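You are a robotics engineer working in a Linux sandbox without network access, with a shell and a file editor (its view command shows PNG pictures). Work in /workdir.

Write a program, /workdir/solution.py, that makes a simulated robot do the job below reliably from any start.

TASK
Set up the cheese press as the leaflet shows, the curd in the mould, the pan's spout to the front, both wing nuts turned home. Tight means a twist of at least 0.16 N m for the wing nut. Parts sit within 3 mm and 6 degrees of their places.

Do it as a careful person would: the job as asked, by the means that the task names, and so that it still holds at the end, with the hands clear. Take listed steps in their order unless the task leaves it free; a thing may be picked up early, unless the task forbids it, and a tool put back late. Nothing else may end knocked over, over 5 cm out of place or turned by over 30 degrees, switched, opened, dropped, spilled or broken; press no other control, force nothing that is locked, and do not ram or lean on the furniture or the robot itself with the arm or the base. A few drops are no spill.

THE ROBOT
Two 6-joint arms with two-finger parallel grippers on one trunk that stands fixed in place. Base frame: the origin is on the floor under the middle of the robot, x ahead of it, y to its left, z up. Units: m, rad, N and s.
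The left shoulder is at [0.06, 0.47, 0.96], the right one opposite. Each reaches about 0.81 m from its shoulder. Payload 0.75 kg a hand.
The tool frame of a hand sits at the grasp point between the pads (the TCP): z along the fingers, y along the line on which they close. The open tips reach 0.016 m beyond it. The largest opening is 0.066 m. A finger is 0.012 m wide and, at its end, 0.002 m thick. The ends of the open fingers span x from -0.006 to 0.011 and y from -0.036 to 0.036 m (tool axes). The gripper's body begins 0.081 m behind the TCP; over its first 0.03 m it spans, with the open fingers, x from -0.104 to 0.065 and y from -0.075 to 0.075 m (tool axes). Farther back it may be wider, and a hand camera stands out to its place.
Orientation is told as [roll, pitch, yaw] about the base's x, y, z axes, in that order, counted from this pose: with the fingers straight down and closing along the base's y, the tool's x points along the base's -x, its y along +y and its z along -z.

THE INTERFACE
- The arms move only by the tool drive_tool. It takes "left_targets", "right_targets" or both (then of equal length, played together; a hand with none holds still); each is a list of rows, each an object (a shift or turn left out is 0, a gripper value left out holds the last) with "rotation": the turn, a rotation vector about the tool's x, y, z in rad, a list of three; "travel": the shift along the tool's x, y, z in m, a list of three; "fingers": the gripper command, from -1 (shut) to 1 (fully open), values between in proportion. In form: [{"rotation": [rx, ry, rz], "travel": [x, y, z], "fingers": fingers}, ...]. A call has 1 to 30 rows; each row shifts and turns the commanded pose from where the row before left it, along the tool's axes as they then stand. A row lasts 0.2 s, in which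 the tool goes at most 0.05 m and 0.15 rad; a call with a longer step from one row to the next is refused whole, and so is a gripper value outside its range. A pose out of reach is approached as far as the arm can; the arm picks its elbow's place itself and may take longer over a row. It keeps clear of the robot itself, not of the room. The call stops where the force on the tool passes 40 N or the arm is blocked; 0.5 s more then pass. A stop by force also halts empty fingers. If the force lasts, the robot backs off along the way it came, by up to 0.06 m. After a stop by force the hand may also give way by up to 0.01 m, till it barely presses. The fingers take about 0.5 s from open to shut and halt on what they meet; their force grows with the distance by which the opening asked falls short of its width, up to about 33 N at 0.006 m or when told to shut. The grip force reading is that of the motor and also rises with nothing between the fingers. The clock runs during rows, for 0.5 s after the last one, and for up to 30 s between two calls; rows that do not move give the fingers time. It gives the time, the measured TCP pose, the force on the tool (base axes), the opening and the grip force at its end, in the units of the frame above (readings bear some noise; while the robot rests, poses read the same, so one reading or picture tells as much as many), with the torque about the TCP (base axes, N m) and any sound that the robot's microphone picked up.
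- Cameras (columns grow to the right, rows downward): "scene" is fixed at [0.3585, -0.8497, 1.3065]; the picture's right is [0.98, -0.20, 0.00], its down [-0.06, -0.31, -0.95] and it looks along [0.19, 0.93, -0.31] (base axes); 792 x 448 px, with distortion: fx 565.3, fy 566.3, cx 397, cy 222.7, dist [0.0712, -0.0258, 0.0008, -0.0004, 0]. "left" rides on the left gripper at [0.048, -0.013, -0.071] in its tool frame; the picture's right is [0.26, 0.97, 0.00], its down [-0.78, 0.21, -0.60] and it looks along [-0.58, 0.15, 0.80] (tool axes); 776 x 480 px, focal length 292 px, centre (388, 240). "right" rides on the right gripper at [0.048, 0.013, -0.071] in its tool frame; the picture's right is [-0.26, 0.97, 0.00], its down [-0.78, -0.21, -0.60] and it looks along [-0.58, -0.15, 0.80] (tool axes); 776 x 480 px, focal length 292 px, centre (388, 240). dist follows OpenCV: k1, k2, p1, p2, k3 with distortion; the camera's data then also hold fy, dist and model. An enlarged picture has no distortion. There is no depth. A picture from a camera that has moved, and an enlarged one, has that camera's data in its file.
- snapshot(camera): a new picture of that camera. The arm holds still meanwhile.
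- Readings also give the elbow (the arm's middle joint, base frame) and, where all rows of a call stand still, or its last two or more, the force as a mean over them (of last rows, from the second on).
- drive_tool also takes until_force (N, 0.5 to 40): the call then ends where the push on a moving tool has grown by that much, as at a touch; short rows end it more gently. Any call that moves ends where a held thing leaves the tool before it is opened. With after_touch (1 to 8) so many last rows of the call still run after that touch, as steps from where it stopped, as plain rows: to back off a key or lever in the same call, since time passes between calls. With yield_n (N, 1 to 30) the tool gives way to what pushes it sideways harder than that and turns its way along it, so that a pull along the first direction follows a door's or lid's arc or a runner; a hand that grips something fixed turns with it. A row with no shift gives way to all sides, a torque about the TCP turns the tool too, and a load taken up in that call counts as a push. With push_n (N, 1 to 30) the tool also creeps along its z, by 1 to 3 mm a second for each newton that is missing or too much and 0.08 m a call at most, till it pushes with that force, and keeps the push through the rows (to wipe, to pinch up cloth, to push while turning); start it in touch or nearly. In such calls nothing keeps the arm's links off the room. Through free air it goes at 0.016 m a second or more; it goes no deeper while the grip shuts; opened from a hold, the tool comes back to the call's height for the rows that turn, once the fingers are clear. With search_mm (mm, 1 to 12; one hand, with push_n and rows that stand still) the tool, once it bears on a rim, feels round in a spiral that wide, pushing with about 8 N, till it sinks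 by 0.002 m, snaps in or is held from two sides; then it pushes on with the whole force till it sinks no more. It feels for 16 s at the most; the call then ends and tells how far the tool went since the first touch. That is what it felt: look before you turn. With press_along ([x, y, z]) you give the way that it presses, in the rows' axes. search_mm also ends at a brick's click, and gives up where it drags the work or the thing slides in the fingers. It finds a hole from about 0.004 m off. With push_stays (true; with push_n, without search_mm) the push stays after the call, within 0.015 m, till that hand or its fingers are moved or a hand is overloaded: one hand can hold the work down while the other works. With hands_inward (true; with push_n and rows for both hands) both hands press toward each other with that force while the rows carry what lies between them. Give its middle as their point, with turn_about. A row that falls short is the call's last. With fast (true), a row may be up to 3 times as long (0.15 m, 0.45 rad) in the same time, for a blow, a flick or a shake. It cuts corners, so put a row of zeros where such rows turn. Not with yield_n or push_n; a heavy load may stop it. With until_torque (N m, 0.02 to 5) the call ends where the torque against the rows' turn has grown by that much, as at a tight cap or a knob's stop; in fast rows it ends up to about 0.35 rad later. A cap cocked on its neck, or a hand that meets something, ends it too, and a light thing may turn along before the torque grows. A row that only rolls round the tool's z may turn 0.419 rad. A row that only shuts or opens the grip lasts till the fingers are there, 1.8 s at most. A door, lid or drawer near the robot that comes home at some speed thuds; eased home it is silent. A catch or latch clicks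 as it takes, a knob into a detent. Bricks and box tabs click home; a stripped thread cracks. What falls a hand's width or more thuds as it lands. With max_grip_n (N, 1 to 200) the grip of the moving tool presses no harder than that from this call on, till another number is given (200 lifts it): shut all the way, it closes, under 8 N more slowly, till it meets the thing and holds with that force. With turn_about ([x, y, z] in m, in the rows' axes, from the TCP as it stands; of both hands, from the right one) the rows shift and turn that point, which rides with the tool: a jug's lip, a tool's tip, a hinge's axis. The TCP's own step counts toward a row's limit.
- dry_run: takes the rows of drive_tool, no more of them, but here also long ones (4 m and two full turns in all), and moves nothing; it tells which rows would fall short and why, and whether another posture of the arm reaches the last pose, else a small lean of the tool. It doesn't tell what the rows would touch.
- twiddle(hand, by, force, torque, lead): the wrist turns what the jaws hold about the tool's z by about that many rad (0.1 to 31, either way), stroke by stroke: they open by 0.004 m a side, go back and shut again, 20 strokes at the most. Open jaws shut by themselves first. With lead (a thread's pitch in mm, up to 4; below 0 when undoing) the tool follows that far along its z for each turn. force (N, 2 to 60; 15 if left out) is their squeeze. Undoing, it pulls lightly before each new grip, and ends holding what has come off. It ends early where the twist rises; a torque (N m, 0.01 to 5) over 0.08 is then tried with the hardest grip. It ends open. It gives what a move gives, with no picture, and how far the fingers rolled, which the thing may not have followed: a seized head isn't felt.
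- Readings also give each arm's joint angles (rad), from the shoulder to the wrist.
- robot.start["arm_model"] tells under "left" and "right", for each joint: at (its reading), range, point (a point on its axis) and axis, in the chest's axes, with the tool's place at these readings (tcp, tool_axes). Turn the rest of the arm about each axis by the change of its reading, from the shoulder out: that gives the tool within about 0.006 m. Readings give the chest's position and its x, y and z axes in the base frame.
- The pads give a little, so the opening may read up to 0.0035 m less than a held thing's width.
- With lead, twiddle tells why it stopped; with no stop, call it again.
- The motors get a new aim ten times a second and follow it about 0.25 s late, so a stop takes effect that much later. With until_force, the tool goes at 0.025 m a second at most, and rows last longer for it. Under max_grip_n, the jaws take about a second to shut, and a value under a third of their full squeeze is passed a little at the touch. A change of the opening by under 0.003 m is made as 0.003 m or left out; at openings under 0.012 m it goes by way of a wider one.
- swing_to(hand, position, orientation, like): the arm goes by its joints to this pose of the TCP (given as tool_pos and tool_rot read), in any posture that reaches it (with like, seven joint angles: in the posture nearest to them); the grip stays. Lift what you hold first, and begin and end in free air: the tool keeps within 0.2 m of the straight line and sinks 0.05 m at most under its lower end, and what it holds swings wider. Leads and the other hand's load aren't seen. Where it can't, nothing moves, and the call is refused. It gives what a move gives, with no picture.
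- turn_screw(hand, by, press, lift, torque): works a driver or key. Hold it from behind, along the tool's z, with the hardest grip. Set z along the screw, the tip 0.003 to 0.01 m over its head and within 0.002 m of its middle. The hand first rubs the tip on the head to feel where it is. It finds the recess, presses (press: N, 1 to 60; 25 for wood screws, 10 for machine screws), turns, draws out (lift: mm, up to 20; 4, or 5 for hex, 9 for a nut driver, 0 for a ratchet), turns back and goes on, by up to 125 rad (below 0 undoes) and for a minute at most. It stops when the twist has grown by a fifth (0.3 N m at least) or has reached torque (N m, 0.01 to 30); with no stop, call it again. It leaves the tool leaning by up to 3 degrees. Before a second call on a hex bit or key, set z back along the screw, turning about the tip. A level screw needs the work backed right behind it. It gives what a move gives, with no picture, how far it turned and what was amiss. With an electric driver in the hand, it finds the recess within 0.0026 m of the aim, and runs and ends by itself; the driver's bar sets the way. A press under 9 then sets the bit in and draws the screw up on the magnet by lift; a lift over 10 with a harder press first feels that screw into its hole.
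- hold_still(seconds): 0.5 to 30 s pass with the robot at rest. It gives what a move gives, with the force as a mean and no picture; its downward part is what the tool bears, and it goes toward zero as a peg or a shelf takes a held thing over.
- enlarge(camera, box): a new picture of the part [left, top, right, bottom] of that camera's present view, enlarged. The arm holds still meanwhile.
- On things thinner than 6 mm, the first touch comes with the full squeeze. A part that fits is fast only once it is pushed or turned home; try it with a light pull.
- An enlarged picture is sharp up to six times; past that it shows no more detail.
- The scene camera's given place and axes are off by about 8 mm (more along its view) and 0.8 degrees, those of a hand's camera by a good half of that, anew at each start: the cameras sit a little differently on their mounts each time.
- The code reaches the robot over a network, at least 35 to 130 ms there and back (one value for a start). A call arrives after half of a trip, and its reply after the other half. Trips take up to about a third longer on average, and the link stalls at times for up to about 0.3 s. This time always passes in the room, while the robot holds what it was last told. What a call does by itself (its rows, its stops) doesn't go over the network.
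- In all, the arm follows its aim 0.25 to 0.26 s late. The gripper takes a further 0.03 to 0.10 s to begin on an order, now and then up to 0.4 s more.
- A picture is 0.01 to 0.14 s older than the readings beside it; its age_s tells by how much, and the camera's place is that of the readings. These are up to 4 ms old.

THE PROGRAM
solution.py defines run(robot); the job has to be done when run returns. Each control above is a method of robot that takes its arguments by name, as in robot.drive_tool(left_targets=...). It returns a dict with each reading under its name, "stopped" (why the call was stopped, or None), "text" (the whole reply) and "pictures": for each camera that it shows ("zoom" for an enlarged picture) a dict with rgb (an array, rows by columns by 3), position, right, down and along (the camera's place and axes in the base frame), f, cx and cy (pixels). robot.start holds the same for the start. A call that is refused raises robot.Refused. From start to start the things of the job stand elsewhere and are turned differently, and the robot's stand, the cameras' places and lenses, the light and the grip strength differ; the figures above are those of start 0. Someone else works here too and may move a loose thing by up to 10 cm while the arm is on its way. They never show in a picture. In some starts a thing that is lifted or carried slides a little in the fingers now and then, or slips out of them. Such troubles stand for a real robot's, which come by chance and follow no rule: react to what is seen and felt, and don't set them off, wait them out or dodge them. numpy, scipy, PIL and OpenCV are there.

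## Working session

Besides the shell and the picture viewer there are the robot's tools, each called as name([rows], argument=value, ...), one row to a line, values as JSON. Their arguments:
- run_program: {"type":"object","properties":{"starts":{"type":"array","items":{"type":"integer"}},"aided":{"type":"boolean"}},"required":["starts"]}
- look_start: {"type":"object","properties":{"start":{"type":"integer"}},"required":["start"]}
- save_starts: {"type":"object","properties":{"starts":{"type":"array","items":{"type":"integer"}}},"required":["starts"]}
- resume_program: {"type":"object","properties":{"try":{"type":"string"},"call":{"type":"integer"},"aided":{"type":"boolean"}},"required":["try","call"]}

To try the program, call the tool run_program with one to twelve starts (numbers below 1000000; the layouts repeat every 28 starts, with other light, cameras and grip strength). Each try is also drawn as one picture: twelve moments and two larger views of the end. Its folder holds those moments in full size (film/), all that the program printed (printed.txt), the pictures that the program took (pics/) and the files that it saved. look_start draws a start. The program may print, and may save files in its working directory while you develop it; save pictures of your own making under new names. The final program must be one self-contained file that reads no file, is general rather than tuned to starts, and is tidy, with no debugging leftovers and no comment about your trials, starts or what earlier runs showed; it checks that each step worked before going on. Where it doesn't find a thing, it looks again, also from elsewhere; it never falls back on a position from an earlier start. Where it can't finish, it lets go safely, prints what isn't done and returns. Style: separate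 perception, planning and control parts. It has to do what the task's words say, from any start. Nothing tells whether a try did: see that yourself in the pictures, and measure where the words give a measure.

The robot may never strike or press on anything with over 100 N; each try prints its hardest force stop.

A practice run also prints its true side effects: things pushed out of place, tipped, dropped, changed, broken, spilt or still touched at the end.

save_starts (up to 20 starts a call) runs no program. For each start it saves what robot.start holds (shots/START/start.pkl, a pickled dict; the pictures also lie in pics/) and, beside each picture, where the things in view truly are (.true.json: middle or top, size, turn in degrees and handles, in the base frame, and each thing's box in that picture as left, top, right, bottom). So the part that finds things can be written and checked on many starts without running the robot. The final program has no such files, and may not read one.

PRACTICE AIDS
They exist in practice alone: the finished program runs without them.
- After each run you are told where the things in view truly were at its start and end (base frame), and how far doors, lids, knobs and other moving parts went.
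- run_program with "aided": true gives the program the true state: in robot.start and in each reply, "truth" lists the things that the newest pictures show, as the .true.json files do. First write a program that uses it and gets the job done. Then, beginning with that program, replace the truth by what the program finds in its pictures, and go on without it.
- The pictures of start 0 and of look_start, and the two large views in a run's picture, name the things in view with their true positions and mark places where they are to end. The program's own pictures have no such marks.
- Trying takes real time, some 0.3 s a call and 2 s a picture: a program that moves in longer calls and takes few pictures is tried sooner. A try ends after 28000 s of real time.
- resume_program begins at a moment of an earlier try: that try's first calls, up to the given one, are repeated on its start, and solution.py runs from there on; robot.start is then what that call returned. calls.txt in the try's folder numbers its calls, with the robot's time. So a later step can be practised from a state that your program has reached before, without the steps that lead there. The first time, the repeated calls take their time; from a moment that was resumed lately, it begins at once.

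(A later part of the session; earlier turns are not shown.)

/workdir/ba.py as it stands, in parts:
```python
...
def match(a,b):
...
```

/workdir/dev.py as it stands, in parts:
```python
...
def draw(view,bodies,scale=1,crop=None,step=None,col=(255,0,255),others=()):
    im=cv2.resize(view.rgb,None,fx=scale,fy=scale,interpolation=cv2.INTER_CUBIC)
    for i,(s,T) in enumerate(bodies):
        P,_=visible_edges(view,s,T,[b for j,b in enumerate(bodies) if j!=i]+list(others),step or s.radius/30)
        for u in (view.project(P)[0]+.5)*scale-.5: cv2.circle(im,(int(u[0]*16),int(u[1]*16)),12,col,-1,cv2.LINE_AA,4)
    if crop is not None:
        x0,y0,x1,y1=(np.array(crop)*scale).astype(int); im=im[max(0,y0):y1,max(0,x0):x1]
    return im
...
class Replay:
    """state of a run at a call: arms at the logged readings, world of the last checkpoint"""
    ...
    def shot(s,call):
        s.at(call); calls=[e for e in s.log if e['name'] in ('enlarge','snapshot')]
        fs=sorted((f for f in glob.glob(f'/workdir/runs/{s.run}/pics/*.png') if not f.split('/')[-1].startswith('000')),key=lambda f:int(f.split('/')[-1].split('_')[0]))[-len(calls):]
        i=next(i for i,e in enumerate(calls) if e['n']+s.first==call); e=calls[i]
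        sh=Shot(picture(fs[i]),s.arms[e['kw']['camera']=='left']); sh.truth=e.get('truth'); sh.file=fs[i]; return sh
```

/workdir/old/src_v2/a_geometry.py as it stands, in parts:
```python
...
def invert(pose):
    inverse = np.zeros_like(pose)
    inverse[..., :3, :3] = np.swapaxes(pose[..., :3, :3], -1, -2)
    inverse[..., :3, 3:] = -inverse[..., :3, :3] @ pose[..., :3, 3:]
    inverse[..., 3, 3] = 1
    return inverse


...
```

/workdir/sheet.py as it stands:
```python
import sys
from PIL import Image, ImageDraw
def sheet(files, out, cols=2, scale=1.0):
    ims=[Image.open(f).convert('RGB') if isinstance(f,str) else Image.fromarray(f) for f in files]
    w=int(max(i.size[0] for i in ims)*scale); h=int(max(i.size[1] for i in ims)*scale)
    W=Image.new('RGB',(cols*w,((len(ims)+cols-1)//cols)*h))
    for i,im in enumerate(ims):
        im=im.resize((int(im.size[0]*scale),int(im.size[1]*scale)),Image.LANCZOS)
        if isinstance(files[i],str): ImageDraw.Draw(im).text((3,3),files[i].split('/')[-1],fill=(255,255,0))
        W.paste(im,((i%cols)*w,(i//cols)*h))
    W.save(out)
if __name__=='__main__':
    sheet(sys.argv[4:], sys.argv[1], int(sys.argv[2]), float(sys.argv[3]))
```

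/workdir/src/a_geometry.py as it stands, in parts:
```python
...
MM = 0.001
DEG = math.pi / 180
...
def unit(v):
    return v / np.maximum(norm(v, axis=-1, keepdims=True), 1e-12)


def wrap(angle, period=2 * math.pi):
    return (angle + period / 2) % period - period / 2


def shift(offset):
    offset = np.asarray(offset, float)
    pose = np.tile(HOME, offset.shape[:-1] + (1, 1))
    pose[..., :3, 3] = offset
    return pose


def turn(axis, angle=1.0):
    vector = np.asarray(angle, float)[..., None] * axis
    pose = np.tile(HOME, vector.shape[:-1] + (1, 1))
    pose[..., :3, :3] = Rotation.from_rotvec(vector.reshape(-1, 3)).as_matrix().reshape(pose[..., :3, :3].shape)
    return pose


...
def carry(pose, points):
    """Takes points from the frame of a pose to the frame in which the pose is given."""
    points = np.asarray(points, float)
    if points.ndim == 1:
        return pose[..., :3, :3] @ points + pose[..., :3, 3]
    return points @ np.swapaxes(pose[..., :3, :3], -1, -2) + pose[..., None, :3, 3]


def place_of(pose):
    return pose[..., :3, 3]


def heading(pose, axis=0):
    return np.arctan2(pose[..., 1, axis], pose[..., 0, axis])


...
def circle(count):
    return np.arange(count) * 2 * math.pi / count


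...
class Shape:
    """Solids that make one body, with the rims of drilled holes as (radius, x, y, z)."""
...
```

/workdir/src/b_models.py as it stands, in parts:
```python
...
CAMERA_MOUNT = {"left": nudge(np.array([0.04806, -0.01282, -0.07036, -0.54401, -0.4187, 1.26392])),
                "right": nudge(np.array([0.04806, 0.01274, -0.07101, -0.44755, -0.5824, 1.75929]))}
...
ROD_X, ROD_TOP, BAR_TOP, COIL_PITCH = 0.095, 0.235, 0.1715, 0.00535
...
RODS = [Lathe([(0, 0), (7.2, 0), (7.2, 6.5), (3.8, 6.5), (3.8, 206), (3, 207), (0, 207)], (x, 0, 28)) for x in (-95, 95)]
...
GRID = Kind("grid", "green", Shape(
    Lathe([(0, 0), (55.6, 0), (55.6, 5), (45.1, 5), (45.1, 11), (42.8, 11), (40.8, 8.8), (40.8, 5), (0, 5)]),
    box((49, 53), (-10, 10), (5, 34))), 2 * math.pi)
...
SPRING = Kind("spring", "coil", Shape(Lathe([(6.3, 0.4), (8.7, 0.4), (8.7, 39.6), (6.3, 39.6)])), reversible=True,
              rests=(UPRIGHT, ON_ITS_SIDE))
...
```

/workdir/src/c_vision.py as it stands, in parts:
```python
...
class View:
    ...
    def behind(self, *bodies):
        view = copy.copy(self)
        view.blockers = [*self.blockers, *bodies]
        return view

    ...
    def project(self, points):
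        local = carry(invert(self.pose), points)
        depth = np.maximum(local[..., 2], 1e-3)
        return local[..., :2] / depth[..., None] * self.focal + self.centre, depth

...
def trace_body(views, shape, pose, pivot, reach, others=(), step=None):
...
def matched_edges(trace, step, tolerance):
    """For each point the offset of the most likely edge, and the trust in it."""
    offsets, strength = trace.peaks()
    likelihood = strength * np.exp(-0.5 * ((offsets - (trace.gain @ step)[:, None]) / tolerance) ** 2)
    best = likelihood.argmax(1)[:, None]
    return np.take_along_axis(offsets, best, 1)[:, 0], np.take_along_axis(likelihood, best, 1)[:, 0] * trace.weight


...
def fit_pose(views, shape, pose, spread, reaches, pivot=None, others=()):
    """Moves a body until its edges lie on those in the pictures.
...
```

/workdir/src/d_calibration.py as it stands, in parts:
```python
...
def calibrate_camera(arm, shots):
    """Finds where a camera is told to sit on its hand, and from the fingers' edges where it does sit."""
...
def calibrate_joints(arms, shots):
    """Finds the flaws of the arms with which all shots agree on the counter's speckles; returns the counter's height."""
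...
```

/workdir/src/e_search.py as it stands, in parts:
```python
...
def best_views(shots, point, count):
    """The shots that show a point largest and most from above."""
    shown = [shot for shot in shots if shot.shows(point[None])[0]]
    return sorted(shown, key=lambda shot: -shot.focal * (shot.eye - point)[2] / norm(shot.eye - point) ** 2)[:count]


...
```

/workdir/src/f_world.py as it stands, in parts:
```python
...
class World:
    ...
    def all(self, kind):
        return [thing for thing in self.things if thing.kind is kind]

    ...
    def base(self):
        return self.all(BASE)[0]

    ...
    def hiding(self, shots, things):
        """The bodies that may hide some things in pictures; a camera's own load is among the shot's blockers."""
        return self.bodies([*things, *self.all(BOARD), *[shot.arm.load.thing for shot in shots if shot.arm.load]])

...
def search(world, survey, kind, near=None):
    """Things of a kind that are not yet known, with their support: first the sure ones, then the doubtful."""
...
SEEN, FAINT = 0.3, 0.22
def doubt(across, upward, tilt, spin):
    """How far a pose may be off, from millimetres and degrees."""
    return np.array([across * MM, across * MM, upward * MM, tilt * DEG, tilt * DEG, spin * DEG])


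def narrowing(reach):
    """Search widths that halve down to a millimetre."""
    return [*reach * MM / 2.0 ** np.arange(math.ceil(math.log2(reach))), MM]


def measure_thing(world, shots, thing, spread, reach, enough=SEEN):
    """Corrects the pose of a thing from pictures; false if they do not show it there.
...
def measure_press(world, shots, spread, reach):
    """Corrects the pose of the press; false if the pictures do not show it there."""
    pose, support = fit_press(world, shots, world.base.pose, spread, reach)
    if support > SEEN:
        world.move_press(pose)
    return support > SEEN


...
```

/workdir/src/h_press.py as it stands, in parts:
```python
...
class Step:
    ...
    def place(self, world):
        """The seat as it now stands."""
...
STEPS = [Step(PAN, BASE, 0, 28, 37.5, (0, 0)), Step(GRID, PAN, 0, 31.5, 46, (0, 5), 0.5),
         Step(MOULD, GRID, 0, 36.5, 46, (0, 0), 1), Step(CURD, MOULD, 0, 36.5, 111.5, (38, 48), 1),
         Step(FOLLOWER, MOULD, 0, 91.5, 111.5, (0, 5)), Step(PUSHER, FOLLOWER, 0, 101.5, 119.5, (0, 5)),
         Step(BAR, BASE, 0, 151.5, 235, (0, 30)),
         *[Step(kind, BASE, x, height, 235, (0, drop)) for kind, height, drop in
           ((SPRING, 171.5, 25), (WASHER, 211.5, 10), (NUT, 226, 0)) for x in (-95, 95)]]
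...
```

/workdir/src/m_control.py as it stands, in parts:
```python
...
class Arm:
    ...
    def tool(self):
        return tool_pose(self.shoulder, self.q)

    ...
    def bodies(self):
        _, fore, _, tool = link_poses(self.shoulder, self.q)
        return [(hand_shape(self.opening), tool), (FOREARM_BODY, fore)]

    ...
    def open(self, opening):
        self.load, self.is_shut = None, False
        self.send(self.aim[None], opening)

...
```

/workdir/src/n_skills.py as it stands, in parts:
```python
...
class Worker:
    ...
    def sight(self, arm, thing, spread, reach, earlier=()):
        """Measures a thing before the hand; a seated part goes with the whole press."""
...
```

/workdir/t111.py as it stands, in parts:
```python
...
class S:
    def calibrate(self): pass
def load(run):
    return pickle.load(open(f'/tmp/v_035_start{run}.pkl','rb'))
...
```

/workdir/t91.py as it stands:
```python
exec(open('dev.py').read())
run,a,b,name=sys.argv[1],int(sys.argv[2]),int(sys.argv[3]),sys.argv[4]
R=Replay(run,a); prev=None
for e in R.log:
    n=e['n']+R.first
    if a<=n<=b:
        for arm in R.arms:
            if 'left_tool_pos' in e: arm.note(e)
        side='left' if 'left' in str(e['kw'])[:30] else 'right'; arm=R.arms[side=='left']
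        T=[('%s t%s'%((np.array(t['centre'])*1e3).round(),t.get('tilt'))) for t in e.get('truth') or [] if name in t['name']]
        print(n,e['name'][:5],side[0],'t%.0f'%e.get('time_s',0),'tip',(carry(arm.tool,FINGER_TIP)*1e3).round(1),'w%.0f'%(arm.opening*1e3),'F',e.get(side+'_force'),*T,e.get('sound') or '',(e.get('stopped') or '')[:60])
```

```bash
cd /workdir && cat > t112.py <<'EOF'
import os; os.environ['OMP_NUM_THREADS']='1'; os.environ['OPENBLAS_NUM_THREADS']='1'
exec(open('dev.py').read()); cv2.setNumThreads(1)
import re
Ds=pickle.load(open('/tmp/Ds.pkl','rb'))
def newcal(run):
    f=f'/tmp/cal_{run}.pkl'
    if not os.path.exists(f):
        R=Replay(run,60); arms=R.arms
        calls=[e['n'] for e in R.log if e['name'] in('snapshot','enlarge')]
        for a in arms: a.flaws,a.mount=np.zeros((6,6)),CAMERA_MOUNT[a.side]
        shots=[R.shot(c) for c in calls[:16]]
        for a in arms: calibrate_camera(a,[s for s in shots if s.arm is a])
        h=calibrate_joints(arms,shots); pickle.dump(([(a.flaws,a.mount,a.told_mount) for a in arms],h),open(f,'wb'))
    return pickle.load(open(f,'rb'))
def events(run):
    L=open(f'runs/{run}/log.txt').read().split('\n'); step=None; start=None
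    for i,l in enumerate(L):
        m=re.search(r' fit  step(\d+)',l)
        if m and 'checkpoint' not in l: step=int(m[1])
        m=re.match(r'#(\d+) .*s press v2',l)
        if m: start=int(m[1])
        m=re.match(r'#(\d+) .*HOVER \[(.*?)\] (.*)',l)
        if m and step>=6: yield step,start,int(m[1]),np.array(m[2].split(),float),m[3],any('FEEL' in x for x in L[i+1:i+4])
if __name__=='__main__':
  for run in sys.argv[1:]:
    cal,h=newcal(run); out=[]
    for k,c0,c1,off,true,feel in events(run):
        step=STEPS[k]; R=Replay(run,c0); W=R.world
        pics=[e['n'] for e in R.log if e['name']=='enlarge' and e['n']<=c0][-2:]+[c1]
        shots=[R.shot(c) for c in pics]; arm=shots[0].arm
        # the load, from the run's own aim
        measure_press(W,shots[:2],doubt(1.5,.7,0,.8),8); measure_press(W,shots,doubt(1,.5,0,.5),3)
        part=step.place(W)@shift((step.entry-step.height+(7 if step.kind is SPRING else 4))*MM*Z)
        shape=Shape(step.kind.shape.solids[0]); held=invert(shots[-1].tool)@part
        thing=min((t for t in W.all(step.kind) if t not in W.press),key=lambda t:norm(t.centre-place_of(part))); 
        W.things=[t for t in W.things if t in W.press or t.kind is not step.kind]
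        out.append(dict(k=k,pics=pics,held=held,true=true,feel=feel,W=W,shots=shots))
        line=f'{run[4:]} {step.kind.name:7s}#{c1} {arm.side[0]} {true[5:13]:9s}{"FEEL" if feel else "    "}'
        for which in (0,1):
            if which:
                for a,c in zip(R.arms,cal): a.flaws,a.mount,a.told_mount=c
                for s in shots: s.calibrate()
            ss=[s.behind((shape,s.tool@held)) for s in shots]
            measure_press(W,ss[:2],doubt(1.5,.7,0,.8),8); measure_press(W,ss,doubt(1,.5,0,.5),3)
            for x in ([step.x] if step.x else [-95,95]):
                rod=Shape(RODS[x>0]); top=carry(W.base.pose,[x*MM,0,ROD_TOP]); sight=unit(top-ss[-1].eye)
                piv=shift(top)@turn(Z,math.atan2(sight[1],sight[0]))
                p,sup=fit_pose(ss[-1:],rod,W.base.pose,np.array([0,1.5,0,0,0,0])*MM,narrowing(4),piv,W.bodies([W.base]))
                d=piv[:3,:3].T@(place_of(p)-place_of(W.base.pose))
                line+=' | %5.1f s%.2f'%(d[1]*1e3,sup)
                if which: cv2.imwrite(f'/tmp/h_{run}_{c1}_{x}.jpg',draw(ss[-1],[(rod,p)],others=W.bodies([W.base]),step=.7*MM)[...,::-1])
        print(line,flush=True)
EOF
(python3 t112.py 035_start37 035_start28 035_start30 > /tmp/o1.txt 2>&1 &) ; python3 t112.py 035_start41 035_start33 035_start35 > /tmp/o2.txt 2>&1; sleep 5; cat /tmp/o1.txt /tmp/o2.txt
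```

```text
start37 bar    #326 l (0 -1) z      |   0.0 s0.00 |   0.0 s0.00 |   0.0 s0.00 |   0.0 s0.00
start37 spring #365 l (-1 -1)       |   1.1 s0.34 |  -0.6 s0.35
start37 spring #390 r (4 -2) z FEEL |   3.7 s0.50 |   1.3 s0.41
start37 washer #434 l (-1 1) z      |   0.7 s0.56 |  -0.4 s0.56
start37 washer #462 r (4 -2) z FEEL |   3.1 s0.48 |   0.6 s0.46
start37 nut    #497 l (0 -2) z FEEL |   1.5 s0.24 |  -1.7 s0.17
start28 bar    #300 l (1 0) z2      |   0.0 s0.00 |   0.0 s0.00 |   0.0 s0.00 |   0.0 s0.00
start28 spring #333 l (4 -0) z FEEL |  -0.1 s0.28 |  -0.2 s0.27
start28 spring #362 r (1 -2) z      |   0.1 s0.75 |  -0.1 s0.72
start28 washer #442 l (1 -0) z      |   0.0 s0.48 |   0.1 s0.43
start28 washer #466 r (1 -1) z      |   0.3 s0.32 |  -0.5 s0.38
start28 nut    #512 l (1 -1) z      |   1.0 s0.42 |   0.8 s0.41
start28 nut    #540 r (1 -1) z      |   1.0 s0.43 |   0.2 s0.57
start30 bar    #335 l (0 0) z2      |   0.0 s0.00 |   0.0 s0.00 |   0.0 s0.00 |   0.0 s0.00
start30 spring #371 l (2 0) z2      |  -0.3 s0.28 |  -0.0 s0.30
start30 spring #398 r (-0 -0)       |  -0.0 s0.40 |  -0.4 s0.34
start30 spring #409 r (1 -1) z      |   0.4 s0.24 |   0.2 s0.32
start30 washer #453 l (1 0) z2      |  -0.4 s0.56 |  -0.4 s0.58
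start30 washer #477 r (0 -0) z      |   0.6 s0.53 |   0.1 s0.53
start30 nut    #521 l (1 1) z2      |  -0.9 s0.50 |  -0.6 s0.46
start30 nut    #566 r (-1 -0)       |   0.4 s0.42 |   0.1 s0.42
start41 bar    #321 l (1 -1) z FEEL |   0.0 s0.00 |   0.0 s0.00 |   0.0 s0.00 |   0.0 s0.00
start41 spring #352 l (2 -1) z      |   0.8 s0.30 |   0.4 s0.33
start41 spring #363 l (2 -1) z      |   1.3 s0.32 |   0.7 s0.36
start41 spring #387 r (0 -1) z      |   0.6 s0.38 |   0.5 s0.34
start41 washer #430 l (2 -1) z      |   0.4 s0.58 |   0.5 s0.59
start41 washer #541 r (2 -2) z      |   1.7 s0.55 |   1.3 s0.49
start41 nut    #588 l (1 -1) z      |   0.9 s0.52 |   0.8 s0.48
start41 nut    #614 r (0 -1) z FEEL |   0.2 s0.74 |   0.1 s0.76
start33 bar    #310 l (0 0) z2      |   0.0 s0.00 |   0.0 s0.00 |   0.0 s0.00 |   0.0 s0.00
start33 spring #344 l (-1 1) z      |  -0.1 s0.38 |  -0.1 s0.36
start33 spring #372 r (-1 0) z      |   0.1 s0.32 |  -0.2 s0.30
start33 washer #422 l (-1 -0)       |  -0.2 s0.68 |  -0.2 s0.67
start33 washer #490 r (-0 0) z      |  -0.2 s0.44 |  -0.4 s0.40
start33 nut    #538 l (0 2) z2      |   0.1 s0.45 |   0.4 s0.38
start33 nut    #567 r (1 1) z2      |  -0.0 s0.41 |  -0.2 s0.36
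start35 bar    #319 r (0 1) z2      |   0.0 s0.00 |   0.0 s0.00 |   0.0 s0.00 |   0.0 s0.00
start35 spring #351 r (-1 2) z      |  -0.6 s0.24 |  -0.1 s0.24
start35 spring #376 r (-0 0) z      |  -0.8 s0.63 |  -0.5 s0.68
start35 washer #401 r (-1 1) z      |  -0.5 s0.56 |  -0.1 s0.56
start35 washer #426 r (-0 1) z      |  -1.1 s0.70 |  -0.3 s0.66
start35 nut    #452 r (0 2) z2      |  -0.1 s0.43 |   0.1 s0.53
start35 nut    #475 r (1 0) z2      |  -0.2 s0.50 |  -0.0 s0.46
```

```bash
cd /workdir && python3 sheet.py /tmp/a.jpg 3 0.6 /tmp/h_035_start37_497_*.jpg /tmp/h_035_start37_390_*.jpg /tmp/h_035_start28_333_*.jpg /tmp/h_035_start41_614_*.jpg /tmp/h_035_start41_541_*.jpg /tmp/h_035_start35_351_*.jpg
```

```text
(no output)
```

View /tmp/a.jpg

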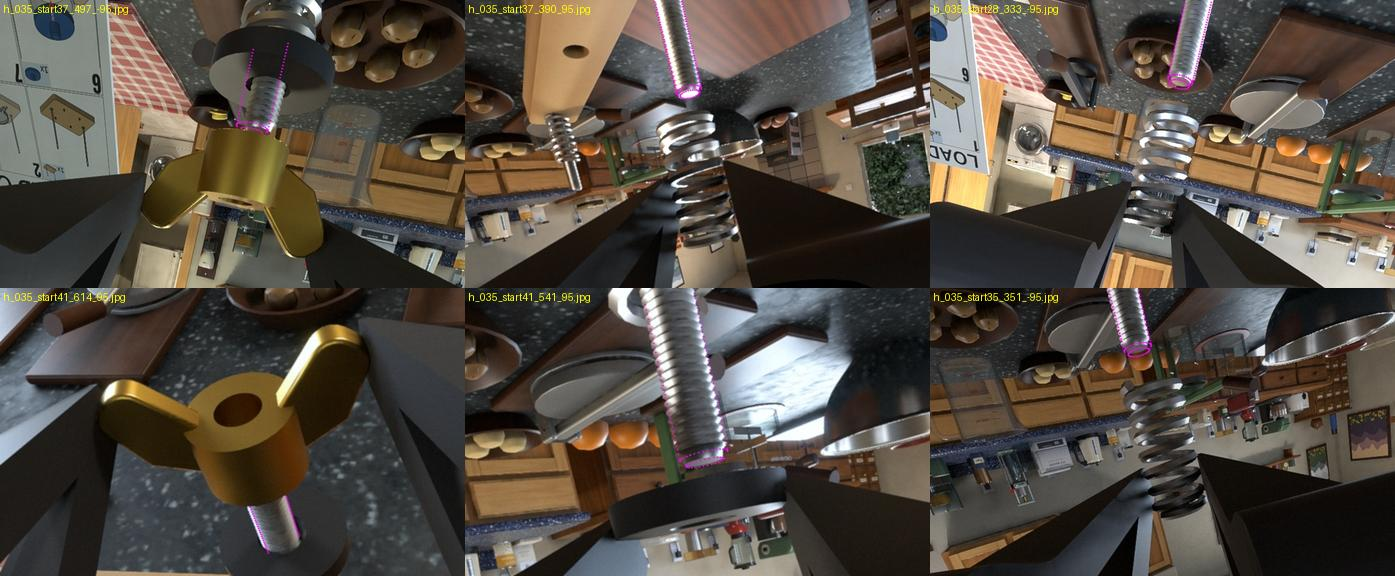

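```bash
cd /workdir && sed -n 80,112p runs/035_start47/log.txt | cut -c1-170; python3 t91.py 035_start47 120 132 "drip pan" | cut -c1-200; ls runs/035_start47/film; cat src/p_turning.py
```

```text
#103 t225 r497    settle 1 [-0.02  0.09 -0.23]
#104 t226 r499    shut -> 1.9 F [-12.3, 2.4, 0.3]
#106 t228 r503    fit48 load pan v1 sup 0.46 d [-1.72  0.83  2.14] [ 0.9 -0.6  0.9]
#106 t228 r504   plan_transfer -> [<left lean 39 az 64 at [553. 540. 925.] c0.0> <left lean 0 az -42 at [553. 540. 925.] c1.6> <left lean 0 az -249 at [481. 139. 942.] c0
#106 t228 r504   put_down  <left lean 39 az 64 at [553. 540. 925.] c0.0>
#108 t231 r510    fit49 load pan v1 sup 0.51 d [0.61 0.77 0.2 ] [-0.2  0.6 -0. ]
#112 t236 r518    settle 4 [0.65 0.46 1.43]
#116 t240 r527    fit50 thing pan v1 sup 0.47 d [-0.23 -1.74 -0.69] [0.3 0.  0. ]
#116 t240 r527   plan_transfer -> [<left lean 0 az -42 at [552. 539. 926.] c1.5> <left lean 0 az -249 at [481. 139. 942.] c0.4 FINAL>] 0s
#116 t240 r527   take  pan[539. 534. 935.] t0 <left lean 0 az -42 at [552. 539. 926.] c1.5>
#119 t246 r535    fit51 thing pan v1 sup 0.54 d [ 0.4  -0.23 -1.15] [-0.4  0.2 -0. ]
#121 t248 r538    fit52 thing pan v1 sup 0.53 d [-0.1  -0.08  0.21] [ 0.1 -0.  -0. ]
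#125 t252 r543    settle 4 [-0.51  0.11  0.24]
#126 t253 r544    shut -> 2.2 F [-1.9, -0.3, -0.1]
#128 t255 r549    fit53 load pan v1 sup 0.23 d [-0.11 -2.23  2.63] [-1.6 -4.6  0.2]
#128 t255 r549    fit54 load pan v1 sup 0.35 d [-7.19 -0.08  0.04] [ 0.4  2.1 -5.5]
#128 t255 r549   plan_transfer -> [<left lean 2 az -255 at [481. 139. 942.] c1.0 FINAL>] 0s
#128 t255 r549   run left pan off [ 45.  391.9   9.5]
#130 t265 r569    !! run Stopped the left arm was stopped: stopped in row 6 (left hand): the held thing left the tool; the commanded pose is now the measured one
#130 t265 r569   !! fit Stopped the left arm was stopped: stopped in row 6 (left hand): the held thing left the tool; the commanded pose is now the measured one
#131 t266 r570  find_again  pan[544. 529. 961.] t2
#139 t280 r590   fit55 > pan v1 sup 0.05 d [ 2.26 -9.38  0.08] [ 0.6 -0.3 -1.8]
#139 t280 r591   look_round 
#174 t338 r680   fit56 > pan v5 sup 0.12 d [7.51 3.05 0.18] [ 0.1 -0.   2.6]
#174 t338 r683   fit57 > pan v2 sup 0.10 d [5.88 4.92 0.5 ] [ 0.2  0.2 -1.7]
#174 t338 r685   fit58 > pan v5 sup 0.11 d [-9.21 -4.35 -0.16] [-0.  -0.1 -3. ]
#174 t338 r688   fit59 > pan v5 sup 0.09 d [-3.11  5.25 -0.27] [  6.1 -13.4   1.3]
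#174 t338 r691   fit60 > pan v5 sup 0.09 d [ 3.11 -6.09 -0.  ] [-0.1 -0.1 -8.7]
#174 t338 r695   fit61 > pan v3 sup 0.05 d [-3.89  1.71  0.02] [-0.   0.  -1.8]
#174 t338 r697   fit62 > pan v4 sup 0.10 d [ 8.44 -3.29  0.43] [-0.2 -0.2 -3.2]
#174 t338 r699   fit63 > pan v5 sup 0.07 d [-4.14  5.55 -0.06] [-0.  -0.1 -1.1]
#174 t338 r702   fit64 > pan v5 sup 0.04 d [-8.02  4.2  -0.12] [-0.1 -0.   5.4]
#174 t338 r705   !! find_again Trouble the pan is nowhere to be seen
120 drive l t248 tip [592.4 581.5 949.5] w18 F [22.0, 4.0, 2.6] [540. 530. 934.] t0  
121 enlar l t0 tip [592.4 581.5 949.5] w18 F None [540. 530. 934.] t0  
122 drive l t249 tip [591.4 581.3 931.6] w18 F [20.4, 3.8, 2.8] [540. 530. 934.] t0  
123 drive l t250 tip [592.9 582.1 936.3] w18 F [-2.0, 1.0, -3.9] [540. 530. 934.] t0  
124 drive l t251 tip [590.9 581.6 931.2] w18 F [-6.3, -0.9, 0.2] [540. 530. 934.] t0  
125 drive l t252 tip [591.1 581.5 934. ] w18 F [2.1, -0.4, -4.2] [540. 530. 934.] t0  
126 drive l t253 tip [591.6 581.4 935.5] w2 F [-1.9, -0.3, -0.1] [545. 525. 934.] t0  
127 drive l t255 tip [591.  581.1 962.3] w2 F [-16.5, -4.0, -6.7] [545. 525. 961.] t1  
128 enlar l t0 tip [591.  581.1 962.3] w2 F None [545. 525. 961.] t1  
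129 drive l t262 tip [ 500.   111.8 1158.7] w2 F [-1.2, 1.6, -0.3] [ 561.  128. 1180.] t38  
130 drive l t265 tip [ 403.4  131.9 1005.1] w0 F [-7.3, 7.5, -4.1] [470. 136. 957.] t6  stopped in row 6 (left hand): the held thing left the tool; 
131 drive l t266 tip [ 404.4  131.2 1005.2] w18 F [4.4, -4.7, 2.7] [470. 136. 957.] t6  
132 swing l t267 tip [ 404.   131.6 1005.7] w18 F [-5.7, 6.5, -4.0] [470. 136. 957.] t6  
00_0s.png
01_23s.png
02_43s.png
03_92s.png
04_144s.png
05_172s.png
06_221s.png
07_262s.png
08_332s.png
09_433s.png
10_516s.png
11_628s.png


class Turning:
    """Turns a nut on its rod with a leaning hand, which grips it by the hub or by the wing tips, whichever is at hand."""

    LOW = 0.222
    SNUG, TIGHT = 0.14, 0.3

    def __init__(self, worker, step):
        self.worker, self.world, self.step = worker, worker.world, step
        self.nut, self.strokes = worker.world.seated[step], None

    @property
    def height(self):
        return difference(self.world.base.pose, self.nut.pose)[2]

    def plan(self, wings=None):
        arms = self.worker.arms
        return plan_strokes(Room(self.world, arms, [self.nut]), arms, self.step.place(self.world), wings)

    def watch(self):
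        if not measure_nut(self.world, self.strokes.arm.close_up(self.nut.corners, 1.8), self.nut):
            raise Lost(self.world.base)

    def reach(self, strokes):
        """Puts an open hand round the nut."""
        self.leave()
        self.strokes, arm = strokes, strokes.arm

        def tool():
            return stroke_tools(place_of(self.nut.pose) + WING_HEIGHT * Z, strokes.middle - 15 * DEG, strokes.lean)

        self.worker.travel(arm, arm.posture(tool() @ shift(-APPROACH * Z)), STROKE_OPENING)
        self.watch()
        arm.glide(tool())
        self.watch()
        self.face()

    def leave(self):
        if self.strokes:
            self.worker.let_go(self.strokes.arm, STROKE_OPENING)

    def swing(self, point, bearing, speed, **options):
        """Takes the hand round the rod to a bearing."""
        arm = self.strokes.arm
        now = bearing + wrap(heading(arm.tool, 1) - math.pi / 2 - bearing)
        tools = stroke_tools(point, np.linspace(now, bearing, 12)[1:], self.strokes.lean)
        arm.follow([arm.posture(tools)], speed, **options)

    def face(self):
        """Goes to where the next stroke begins, and measures the nut."""
        self.swing(*self.strokes.grip(self.nut.pose)[:2], 0.2, rest=1)
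        self.watch()

    def stroke(self, most, likely, speed, torque):
        """Turns the nut clockwise until it resists with a torque; returns how far it went, and how far it should have."""
        arm, nut, before = self.strokes.arm, self.nut, heading(self.nut.pose)
        point, first, width = self.strokes.grip(nut.pose)
        sweep = min(most, max(first - self.strokes.last, 15 * DEG))
        arm.settle(stroke_tools(point, first, self.strokes.lean), 1.2 * MM)
        arm.shut()
        if not arm.grips(width):
            raise Trouble("the nut was not gripped")
        start = heading(arm.tool, 1)
        with contextlib.suppress(Stopped):
            self.swing(point, first - sweep, speed, rest=2, until_torque=torque)
        turned = min(wrap(start - heading(arm.tool, 1)), likely)
        nut.pose = nut.pose @ turn(Z, -turned) @ shift(-PITCH * turned / (2 * math.pi) * Z)
        arm.open(STROKE_OPENING)
        arm.anchor()
        self.face()
        return wrap(before - heading(nut.pose)), sweep

    def run_down(self):
        """Turns the nut until it resists low on the rod."""
        for _ in range(45):
            turned, sweep = self.stroke(math.pi, math.pi, 0.06, self.SNUG)
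            if turned < sweep - 10 * DEG and self.height < self.LOW:
                return
        raise Trouble("the nut does not run down")

    def by_wings(self):
        return self.strokes.grip(self.nut.pose)[2] > NUT_HUB

    def tighten(self):
        """Whether the nut withstands two hard twists in a row.

        The strokes are too short for the wing tips to slip off; round the hub the fingers slip until one meets a wing.
        """
        if not self.by_wings():
            with contextlib.suppress(NoWay):
                self.reach(self.plan(heading(self.nut.pose)))
        firm = 0
        for _ in range(8):
            turned, _ = self.stroke((9 if self.by_wings() else 45) * DEG, 5 * DEG, 0.03, self.TIGHT)
            firm = firm + 1 if abs(turned) < 4 * DEG else 0
            if firm == 2:
                return True
        return False

    def run(self):
        self.worker.look_into_press()
        off = (place_of(self.step.place(self.world)) - place_of(self.nut.pose)) * [1, 1, 0]
        self.nut.pose = shift(off) @ self.nut.pose
        for _ in range(4):
            self.reach(self.plan())
            self.run_down()
            if self.tighten():
                return self.leave()
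        raise Trouble("the nut does not get tight")
```

```bash
cd /workdir && python3 t90.py 2>&1 | tail -3; cat t90.py; ls runs/035_start47/pics | sed -n 55,75p | tr '\n' ' '; python3 - <<'EOF'
exec(open('/workdir/dev.py').read())
R=Replay('035_start47',140)
calls=[e['n'] for e in R.log if e['name'] in('snapshot','enlarge') and 132<e['n']<175]
print(calls)
sh=[R.shot(c) for c in calls]
p=np.array([.47,.136,.957])
b=best_views(sh,p,3)
ims=[]
for s in b:
    u=s.project(p[None])[0][0].astype(int); im=np.pad(s.rgb,((150,150),(150,150),(0,0)))[u[1]:u[1]+300,u[0]:u[0]+300]; ims.append(cv2.resize(im,None,fx=1.5,fy=1.5))
cv2.imwrite('/tmp/a.jpg',np.hstack(ims)[...,::-1])
EOF
```

```text
    run,a,b,kind=sys.argv[1],int(sys.argv[2]),int(sys.argv[3]),KINDS[sys.argv[4]]
                 ~~~~~~~~^^^
IndexError: list index out of range
import os; os.environ['OMP_NUM_THREADS']='1'; os.environ['OPENBLAS_NUM_THREADS']='1'
exec(open('dev.py').read()); cv2.setNumThreads(1)
run,a,b,kind=sys.argv[1],int(sys.argv[2]),int(sys.argv[3]),KINDS[sys.argv[4]]
R=Replay(run,a); W=R.world
shots=[R.shot(e['n']+R.first) for e in R.log if e['name'] in('enlarge','snapshot') and a<=e['n']+R.first<=b]
th=min(W.all(kind),key=lambda t:norm(t.centre[:2]-np.array(eval(sys.argv[5])))); print(th.centre, len(shots))
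true=[t for s in shots for t in s.truth or [] if KIND.get(t['name'])==kind.name]; true=min(true,key=lambda t:norm(t['centre']-th.centre)); print(true['centre'],true.get('tilt'))
W2=W.without(th); S=Survey(shots,W.height)
for sc,pose in sorted(S.guesses(kind),key=lambda g:-g[0])[:14]:
    g=Thing(kind,pose); ok=W2.has_room_for(g); d=norm(g.centre[:2]-true['centre'][:2])
    print('%.2f'%sc,g.centre,'room',ok,'d %.0f'%(d*1e3),end=' ')
    if d<.03: t,s=measure_afresh(W2,shots,kind,pose); print('->',t.centre,'%.2f'%s,W2.has_room_for(t),end='')
    print()
ims=[]
for s in best_views(shots,np.array(true['centre']),3):
    ims.append(cv2.circle(s.rgb[...,::-1].copy(),tuple(s.project(np.array(true['centre']))[0].astype(int)),25,(255,0,255),1))
cv2.imwrite('/tmp/s.jpg',cv2.resize(np.hstack(ims),None,fx=.7,fy=.7))
095_left.json 095_left.png 098_left.json 098_left.png 106_left.json 106_left.png 108_left.json 108_left.png 118_left.json 118_left.png 122_zoom.json 122_zoom.png 124_zoom.json 124_zoom.png 128_zoom.json 128_zoom.png 130_zoom.json 130_zoom.png 139_zoom.json 139_zoom.png 143_zoom.json [135, 137, 139, 142, 144, 146, 148, 150, 152, 154, 156, 159, 161, 163, 165, 167, 169, 171, 173]
```

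View /tmp/a.jpg

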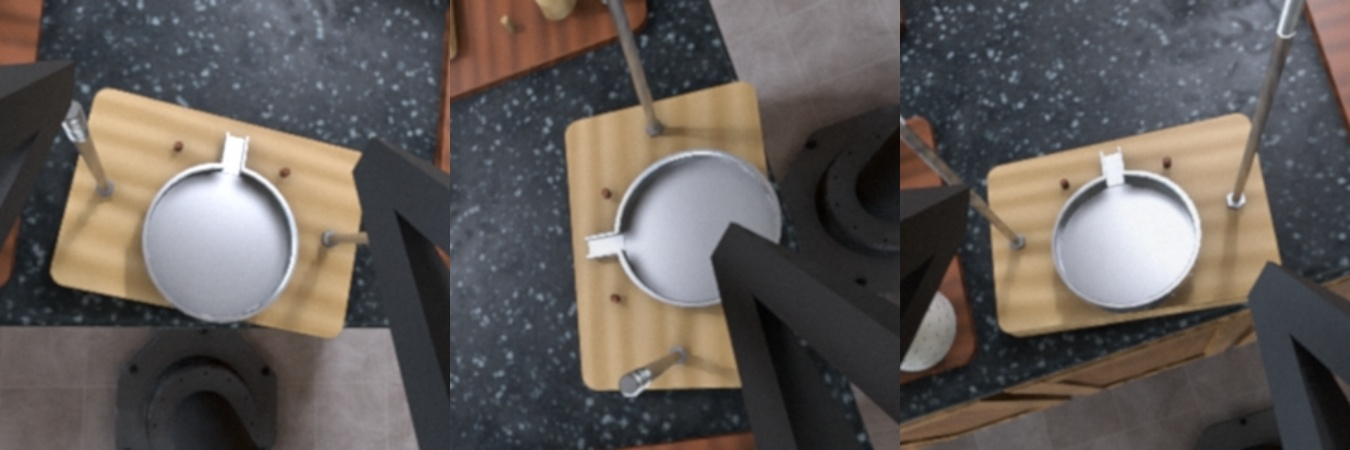

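```bash
cd /workdir && cat ed.py && cat t98.py && grep -h -A2 ' align ' runs/035_*/log.txt | grep -E 'thing (pan|grid|pusher)' | awk '{print $6,$9}' | sort | tr '\n' ';'; sed -n 168,196p src/g_plan.py
```

```text
def sub(f,a,b):
    f='/workdir/'+f; s=open(f).read(); assert s.count(a)==1,(f,s.count(a),a[:80]); open(f,'w').write(s.replace(a,b))
def between(f,a,b,new):
    """replace from a up to (not including) b; b None = end of file"""
    f='/workdir/'+f; s=open(f).read(); assert s.count(a)==1,(f,s.count(a),a); i=s.index(a); j=len(s) if b is None else s.index(b,i+1); open(f,'w').write(s[:i]+new+s[j:])
"""stress: plans with displaced things. t98.py mode seed starts..."""
exec(open('t97.py').read().split("if __name__")[0])
mode=sys.argv[1]; rng=np.random.default_rng(int(sys.argv[2]))
for s in map(int,sys.argv[3:]):
    W=load_world(s); rb=FakeRobot(s); arms=[Arm(rb,k) for k in ('right','left')]
    for a in arms: a.reading=PARKED*a.mirror
    base=W.all(BASE)[0]
    tb=[t for t in all_truth(s) if t['name']=='press base'][0]; base.pose=shift(place_of(base.pose))@turn(Z,heading(base.pose)+(0 if abs(wrap(heading(base.pose)-tb['yaw']*DEG))<1.5 else math.pi))
    base.pose=plan_workplace(W,arms); base.pose=shift([*rng.uniform(-.008,.008,2),0])@base.pose@turn(Z,rng.uniform(-3,3)*DEG); done=[]; out=[]
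    for step in STEPS:
        t=[t for t in W.all(step.kind) if t not in done][0]; t0=time.time(); old=t.pose
        if mode.startswith('only') and t.kind.name not in mode: pass
        elif mode!='lying' or (len(t.kind.rests)>1 and step.x<=0):
            for _ in range(40):
                rest=t.kind.rests[1] if mode=='lying' else old if t.kind is not BAR else levelled(old)
                P=turn(Z,rng.uniform(-3.14,3.14) if mode=='lying' else rng.uniform(-.3,.3))@shift(-place_of(rest))@rest@shift(-t.kind.shape.centre)
                P=shift([*(carry(old,t.kind.shape.centre)[:2]+rng.uniform(.03,.1)*unit(rng.normal(size=2))),0])@P
                pts=carry(P,t.kind.shape.skin(t.kind.shape.radius/5)); g=W.ground(pts)
                P=shift((g.max()-pts[:,2].min())*Z)@P
                if (np.ptp(g)<1e-3 or t.kind is BAR) and Room(W,[],[t,*W.all(BOARD)]).distance(carry(P,t.kind.shape.skin(t.kind.shape.radius/5))+1e-3*Z,floor=False).min()>(.008 if t.kind is not BAR else -.001) and pts[:,0].min()>W.front and min(b.distance(carry(P,t.kind.shape.centre)[None])[0] for b in W.all(BOARD))<.06: t.pose=P; break
            t.pose=shift(np.clip(0.5*MM-Room(W,[],[t]).distance(t.corners).min(),0,3*MM)*Z)@t.pose
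            try:
                V=plan_transfer(W,arms,t,step.goals(base.pose@step.seat)); out.append('%s%d'%(step.kind.name[:2],len(V)//2)+('!OFF' if any(v.spot.giver and v.spot.cost>15 for v in V) else '')+('(%ds)'%(time.time()-t0) if time.time()-t0>20 else ''))
            except Trouble as e: out.append('**%s@%s y%d**'%(step.kind.name,(t.centre[:2]*1e3).round().astype(int).tolist(),heading(t.pose)/DEG))
        t.pose=base.pose@step.seat; done.append(t); W.seated[step]=t
    print(s,*out,flush=True)
grid 0.59;grid 0.59;grid 0.66;grid 0.67;grid 0.67;grid 0.67;grid 0.70;grid 0.74;pan 0.54;pan 0.57;pan 0.59;pan 0.63;pan 0.67;pan 0.67;pan 0.69;pan 0.70;pan 0.75;pusher 0.65;pusher 0.66;pusher 0.72;pusher 0.73;pusher 0.76;pusher 0.79;        places = place_of(tools)
        away = cdist(places, tips)
        wanted, needed = (ends_room + 10 * away).min(1).clip(0.1, 1), (ends_room + 2 * away).min(1).clip(0.1, 0.6)
        costs = 3 * (crowding.clip(0.35, 1.5) - 0.35) + 100 * np.maximum(wanted - 1 / crowding, 0)
        costs[1 / crowding < needed] = np.inf
        if arm.load:
            margin = (places[:, :2] - [world.front, world.side]).min(1)
            costs += 6 * (1 - margin / 0.06).clip(0, 2) + 3 * (places[:, 2] - world.height)
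            costs += (arm.load.thing.kind is CURD) * 40 * np.sin(slant(tools @ arm.load.pose)) ** 2
        return costs

    def true_cost(a, b):
        postures = np.linspace(nodes[a], nodes[b], 3 + int(lengths[a, b] / 0.012))[1:-1]
        for sample in (postures[::6], postures):
            costs = unease(sample, room.crowding(arm, sample, probe))
            if np.isinf(costs).any():
                break
        return 0.04 + lengths[a, b] * (1 + costs.mean())

    costs = unease(nodes, crowding)
    costs[[0, -1]] = costs[[0, -1]].clip(0, 2)
    starts, ends = combinations(np.arange(len(nodes) - 1), np.arange(1, len(nodes)))
    estimates = 0.04 + (lengths[starts, ends] + 1e-6) * (1.25 + 0.4 * (costs[starts] + costs[ends]))
    route, _ = cheapest_route(starts, ends, estimates, true_cost)
    if route is None:
        raise NoWay(f"no free way for the {arm.side} arm")
    return nodes[route[1:]]
```

```bash
cd /workdir && sed -n 100,121p runs/035_start44/log.txt | cut -c1-190; python3 t91.py 035_start44 128 139 "draining grid" | cut -c1-200; ls runs/035_start44/fit06*.jpg
```

```text
#109 t217 r554    fit62 load grid v1 sup 0.54 d [ 0.05 -0.04 -0.02] [-0.1 -0.1 -0.2]
#111 t220 r560    fit63 load grid v1 sup 0.56 d [ 0.13  0.04 -0.13] [-0.   0.2  0.1]
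#111 t220 r562    fit64 s press v2 sup 0.46 d [ 0.18 -0.02  0.01] [-0.  0.  0.]
#115 t228 r574    settle 3 [ 0.47 -0.14  0.14]
#116 t228 r576    fit65 load grid v1 sup 0.54 d [ 0.2  -0.05 -0.22] [-0.2  0.   0.1]
#116 t228 r576    fit66 thing pan v2 sup 0.45 d [ 0.28  0.03 -0.13] [-0. -0.  0.]
#116 t228 r576    HOVER [ 0.2 -0.1] TRUE (1 0) z50 t0 y-1
#118 t230 r581    fit67 load grid v1 sup 0.54 d [ 0.12 -0.04 -0.06] [-0.2  0.1 -0.1]
#120 t231 r584    fit68 load grid v1 sup 0.57 d [ 0.12 -0.06 -0.11] [-0.1 -0.  -0. ]
#122 t234 r588    check_seat left grid off [0. 0. 0.]
#123 t234 r590     fit69 on_guide grid v1 sup 0.58 d [ 0.24 -0.53 -0.06] [-0.1 -0.  -0.5]
#123 t234 r590   align  step1:grid
#127 t240 r599    fit70 s press v1 sup 0.59 d [-0.02 -0.14 -0.26] [0.  0.  0.1]
#127 t240 r599    fit71 thing grid v1 sup 0.59 d [-0.17  0.11 -0.  ] [ 0. -0. -0.]
#127 t240 r600    slide  grid[422. 125. 965.] t0 [  89. -162.    0.] y24
#127 t240 r604     plan_transfer -> [<left lean 29 az -43 at [424. 106. 948.] c0.0> <left lean 30 az -55 at [590. 209. 917.] c0.1> <left lean 59 az -85 at [590. 209. 917.] c1.3> <left lean 5
#130 t250 r615     fit72 s press v1 sup 0.55 d [ 0.42 -0.04 -0.12] [ 0. -0. -0.]
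#132 t252 r619     fit73 s press v1 sup 0.55 d [-0.02  0.19  0.28] [ 0.  -0.   0.2]
#136 t257 r627     settle 4 [-0.7  -1.68  0.43]
#137 t258 r629     shut -> 0.0 F [0.0, -0.5, 1.6]
#139 t261 r634     !! slide Lost the grid was lost from sight
#139 t261 r634    !! align Lost the grid was lost from sight
128 drive l t246 tip [ 398.4  167.8 1106.8] w18 F [4.2, -1.9, 0.7] [420. 126. 964.] t0  
129 drive l t250 tip [436.9 152.4 992.9] w18 F [1.4, 0.5, 4.0] [420. 126. 964.] t0  
130 enlar l t0 tip [436.9 152.4 992.9] w18 F None [420. 126. 964.] t0  
131 drive l t252 tip [446.4 142.4 970.2] w18 F [-6.6, 3.3, 0.0] [420. 126. 964.] t0  
132 enlar l t0 tip [446.4 142.4 970.2] w18 F None [420. 126. 964.] t0  
133 drive l t254 tip [453.  137.7 958.3] w18 F [-7.4, 5.4, 2.3] [421. 126. 964.] t0  
134 drive l t255 tip [454.2 135.2 957.5] w18 F [-8.1, 5.5, 3.6] [421. 127. 964.] t0  
135 drive l t256 tip [452.5 135.7 956.5] w18 F [2.7, -3.8, 2.8] [421. 127. 964.] t0  
136 drive l t257 tip [452.7 135.8 956.3] w18 F [3.4, -3.9, 3.9] [421. 127. 964.] t0  
137 drive l t258 tip [453.6 137.2 956.6] w0 F [0.0, -0.5, 1.6] [421. 127. 964.] t0  
138 drive l t259 tip [452.8 136.4 956.7] w18 F [2.8, -3.6, 2.8] [421. 128. 964.] t0  
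139 drive l t261 tip [435.7 153.8 991.7] w18 F [6.2, -6.0, -0.8] [421. 128. 964.] t0  
runs/035_start44/fit060.jpg
runs/035_start44/fit061.jpg
runs/035_start44/fit062.jpg
runs/035_start44/fit063.jpg
runs/035_start44/fit064.jpg
runs/035_start44/fit065.jpg
runs/035_start44/fit066.jpg
runs/035_start44/fit067.jpg
runs/035_start44/fit068.jpg
runs/035_start44/fit069.jpg
```

```bash
cd /workdir && cat > t113.py <<'EOF'
exec(open('dev.py').read())
import re
ims=[]
for run in sys.argv[1:]:
    L=open(f'runs/{run}/log.txt').read().split('\n')
    for i,l in enumerate(L):
        m=re.search(r' align  step([01])',l)
        if not m: continue
        c=int(re.match(r'#(\d+)',L[i+1])[1]); R=Replay(run,c); W=R.world; step=STEPS[int(m[1])]; s=R.shot(c)
        part=W.all(step.kind)[0]; part.pose=step.place(W); W.seated[step]=part
        if not measure_press(W,[s],doubt(2,.7,0,1),8): print('no press')
        measure_thing(W,[s],part,doubt(2.5,0,0,0),7,FAINT); part.pose=shift(place_of(part.pose))@turn(Z,heading(W.base.pose))
        shape,pose=part.body; others=W.hiding([s],[part]); ang=circle(240)
        feature, turned = Shape(*shape.solids[1:]), pose @ turn(Z, ang)
        traces = [trace_body([s], feature, p, p, 4 * MM, [(shape, p), *others], 2 * MM) for p in turned]
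        sc = np.array([matched_edges(t, np.zeros(6), 1.2)[1].sum() / (t.weight.sum() + 10) if t else 0 for t in traces])
        sc=(np.roll(sc,1)+2*sc+np.roll(sc,-1))/4; b=sc.argmax(); far=abs(wrap(ang-ang[b]))>8*DEG
        T={t['name']:t['yaw'] for t in s.truth}
        print(run,step.kind.name,'best %.1f %.2f'%(wrap(ang[b])/DEG,sc[b]),'second %.1f %.2f'%(wrap(ang[far][sc[far].argmax()])/DEG,sc[far].max()),'true',wrap(T.get('draining grid' if step.kind is GRID else 'drip pan',0)-T.get('press base',0),180))
        if '44' in run: ims.append(draw(s,[(shape,turned[b])]))
if ims: cv2.imwrite('/tmp/a.jpg',np.hstack(ims)[...,::-1])
EOF
python3 t113.py 035_start{28,30,33,35,37,41,42,44,52} 034_start{12,16,17,18,19,20,21}
```

```text
Traceback (most recent call last):
  File "/workdir/t113.py", line 18, in <module>
    T={t['name']:t['yaw'] for t in s.truth}
                 ~^^^^^^^
KeyError: 'yaw'
```

View /tmp/a.jpg

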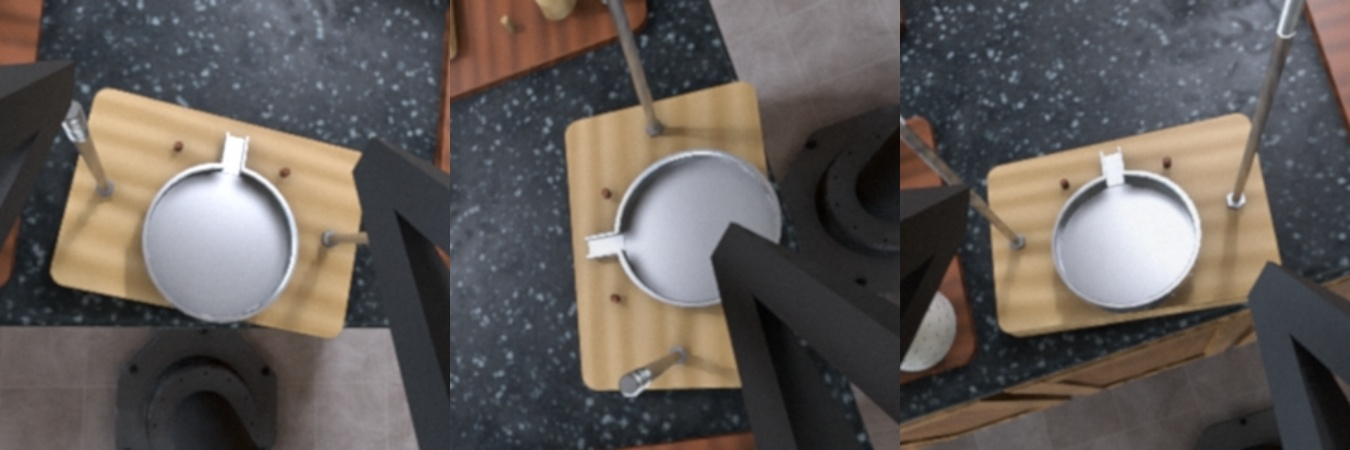

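```bash
cd /workdir && sed -i "s/T={t\['name'\]:t\['yaw'\] for t in s.truth}/T={t['name']:t.get('yaw',0) for t in s.truth}/" t113.py && python3 t113.py 035_start{28,30,33,35,37,41,42,44,52} 034_start{12,16,17,18,19,20,21}
```

```text
035_start28 pan best 1.5 0.45 second 12.0 0.18 true 1.0
035_start28 grid best 0.0 0.54 second -9.0 0.28 true -1.0
035_start30 pan best 0.0 0.50 second 12.0 0.22 true 0.0
035_start30 grid best 0.0 0.56 second 60.0 0.33 true 0.0
035_start33 pan best 0.0 0.51 second 12.0 0.19 true -1.0
035_start33 grid best 0.0 0.54 second -79.5 0.39 true -1.0
035_start35 pan best 0.0 0.51 second 12.0 0.23 true 1.0
035_start35 grid best 1.5 0.45 second -7.5 0.27 true 1.0
035_start37 pan best -1.5 0.44 second -13.5 0.20 true -1.0
035_start37 grid best 0.0 0.49 second 130.5 0.41 true 0.0
035_start41 pan best 0.0 0.51 second 12.0 0.22 true 0.0
035_start41 grid best 0.0 0.59 second -9.0 0.38 true 0.0
035_start42 pan best 3.0 0.53 second -9.0 0.18 true 4.0
035_start44 pan best 0.0 0.58 second 10.5 0.19 true -1.0
035_start44 grid best -24.0 0.47 second 0.0 0.46 true -1.0
035_start52 pan best -1.5 0.39 second 10.5 0.22 true -1.0
035_start52 grid best -1.5 0.49 second -19.5 0.35 true -1.0
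034_start12 pan best 4.5 0.47 second -6.0 0.22 true 5.0
034_start12 grid best 0.0 0.55 second -24.0 0.35 true 0.0
034_start16 pan best 4.5 0.32 second -6.0 0.18 true 5.0
034_start16 grid best 0.0 0.48 second 178.5 0.37 true 0.0
034_start17 pan best 0.0 0.48 second -10.5 0.22 true 0.0
034_start17 grid best 0.0 0.49 second -130.5 0.31 true 0.0
034_start18 pan best 0.0 0.54 second -12.0 0.20 true 0.0
034_start18 grid best 0.0 0.51 second 16.5 0.33 true 0.0
034_start19 pan best 0.0 0.49 second -10.5 0.23 true 0.0
034_start19 grid best 0.0 0.48 second -138.0 0.29 true 1.0
034_start20 pan best -3.0 0.35 second -13.5 0.20 true -2.0
034_start20 grid best -4.5 0.54 second 10.5 0.34 true -4.0
034_start21 pan best -1.5 0.26 second 9.0 0.18 true -2.0
034_start21 grid best 0.0 0.42 second -37.5 0.38 true 0.0
```

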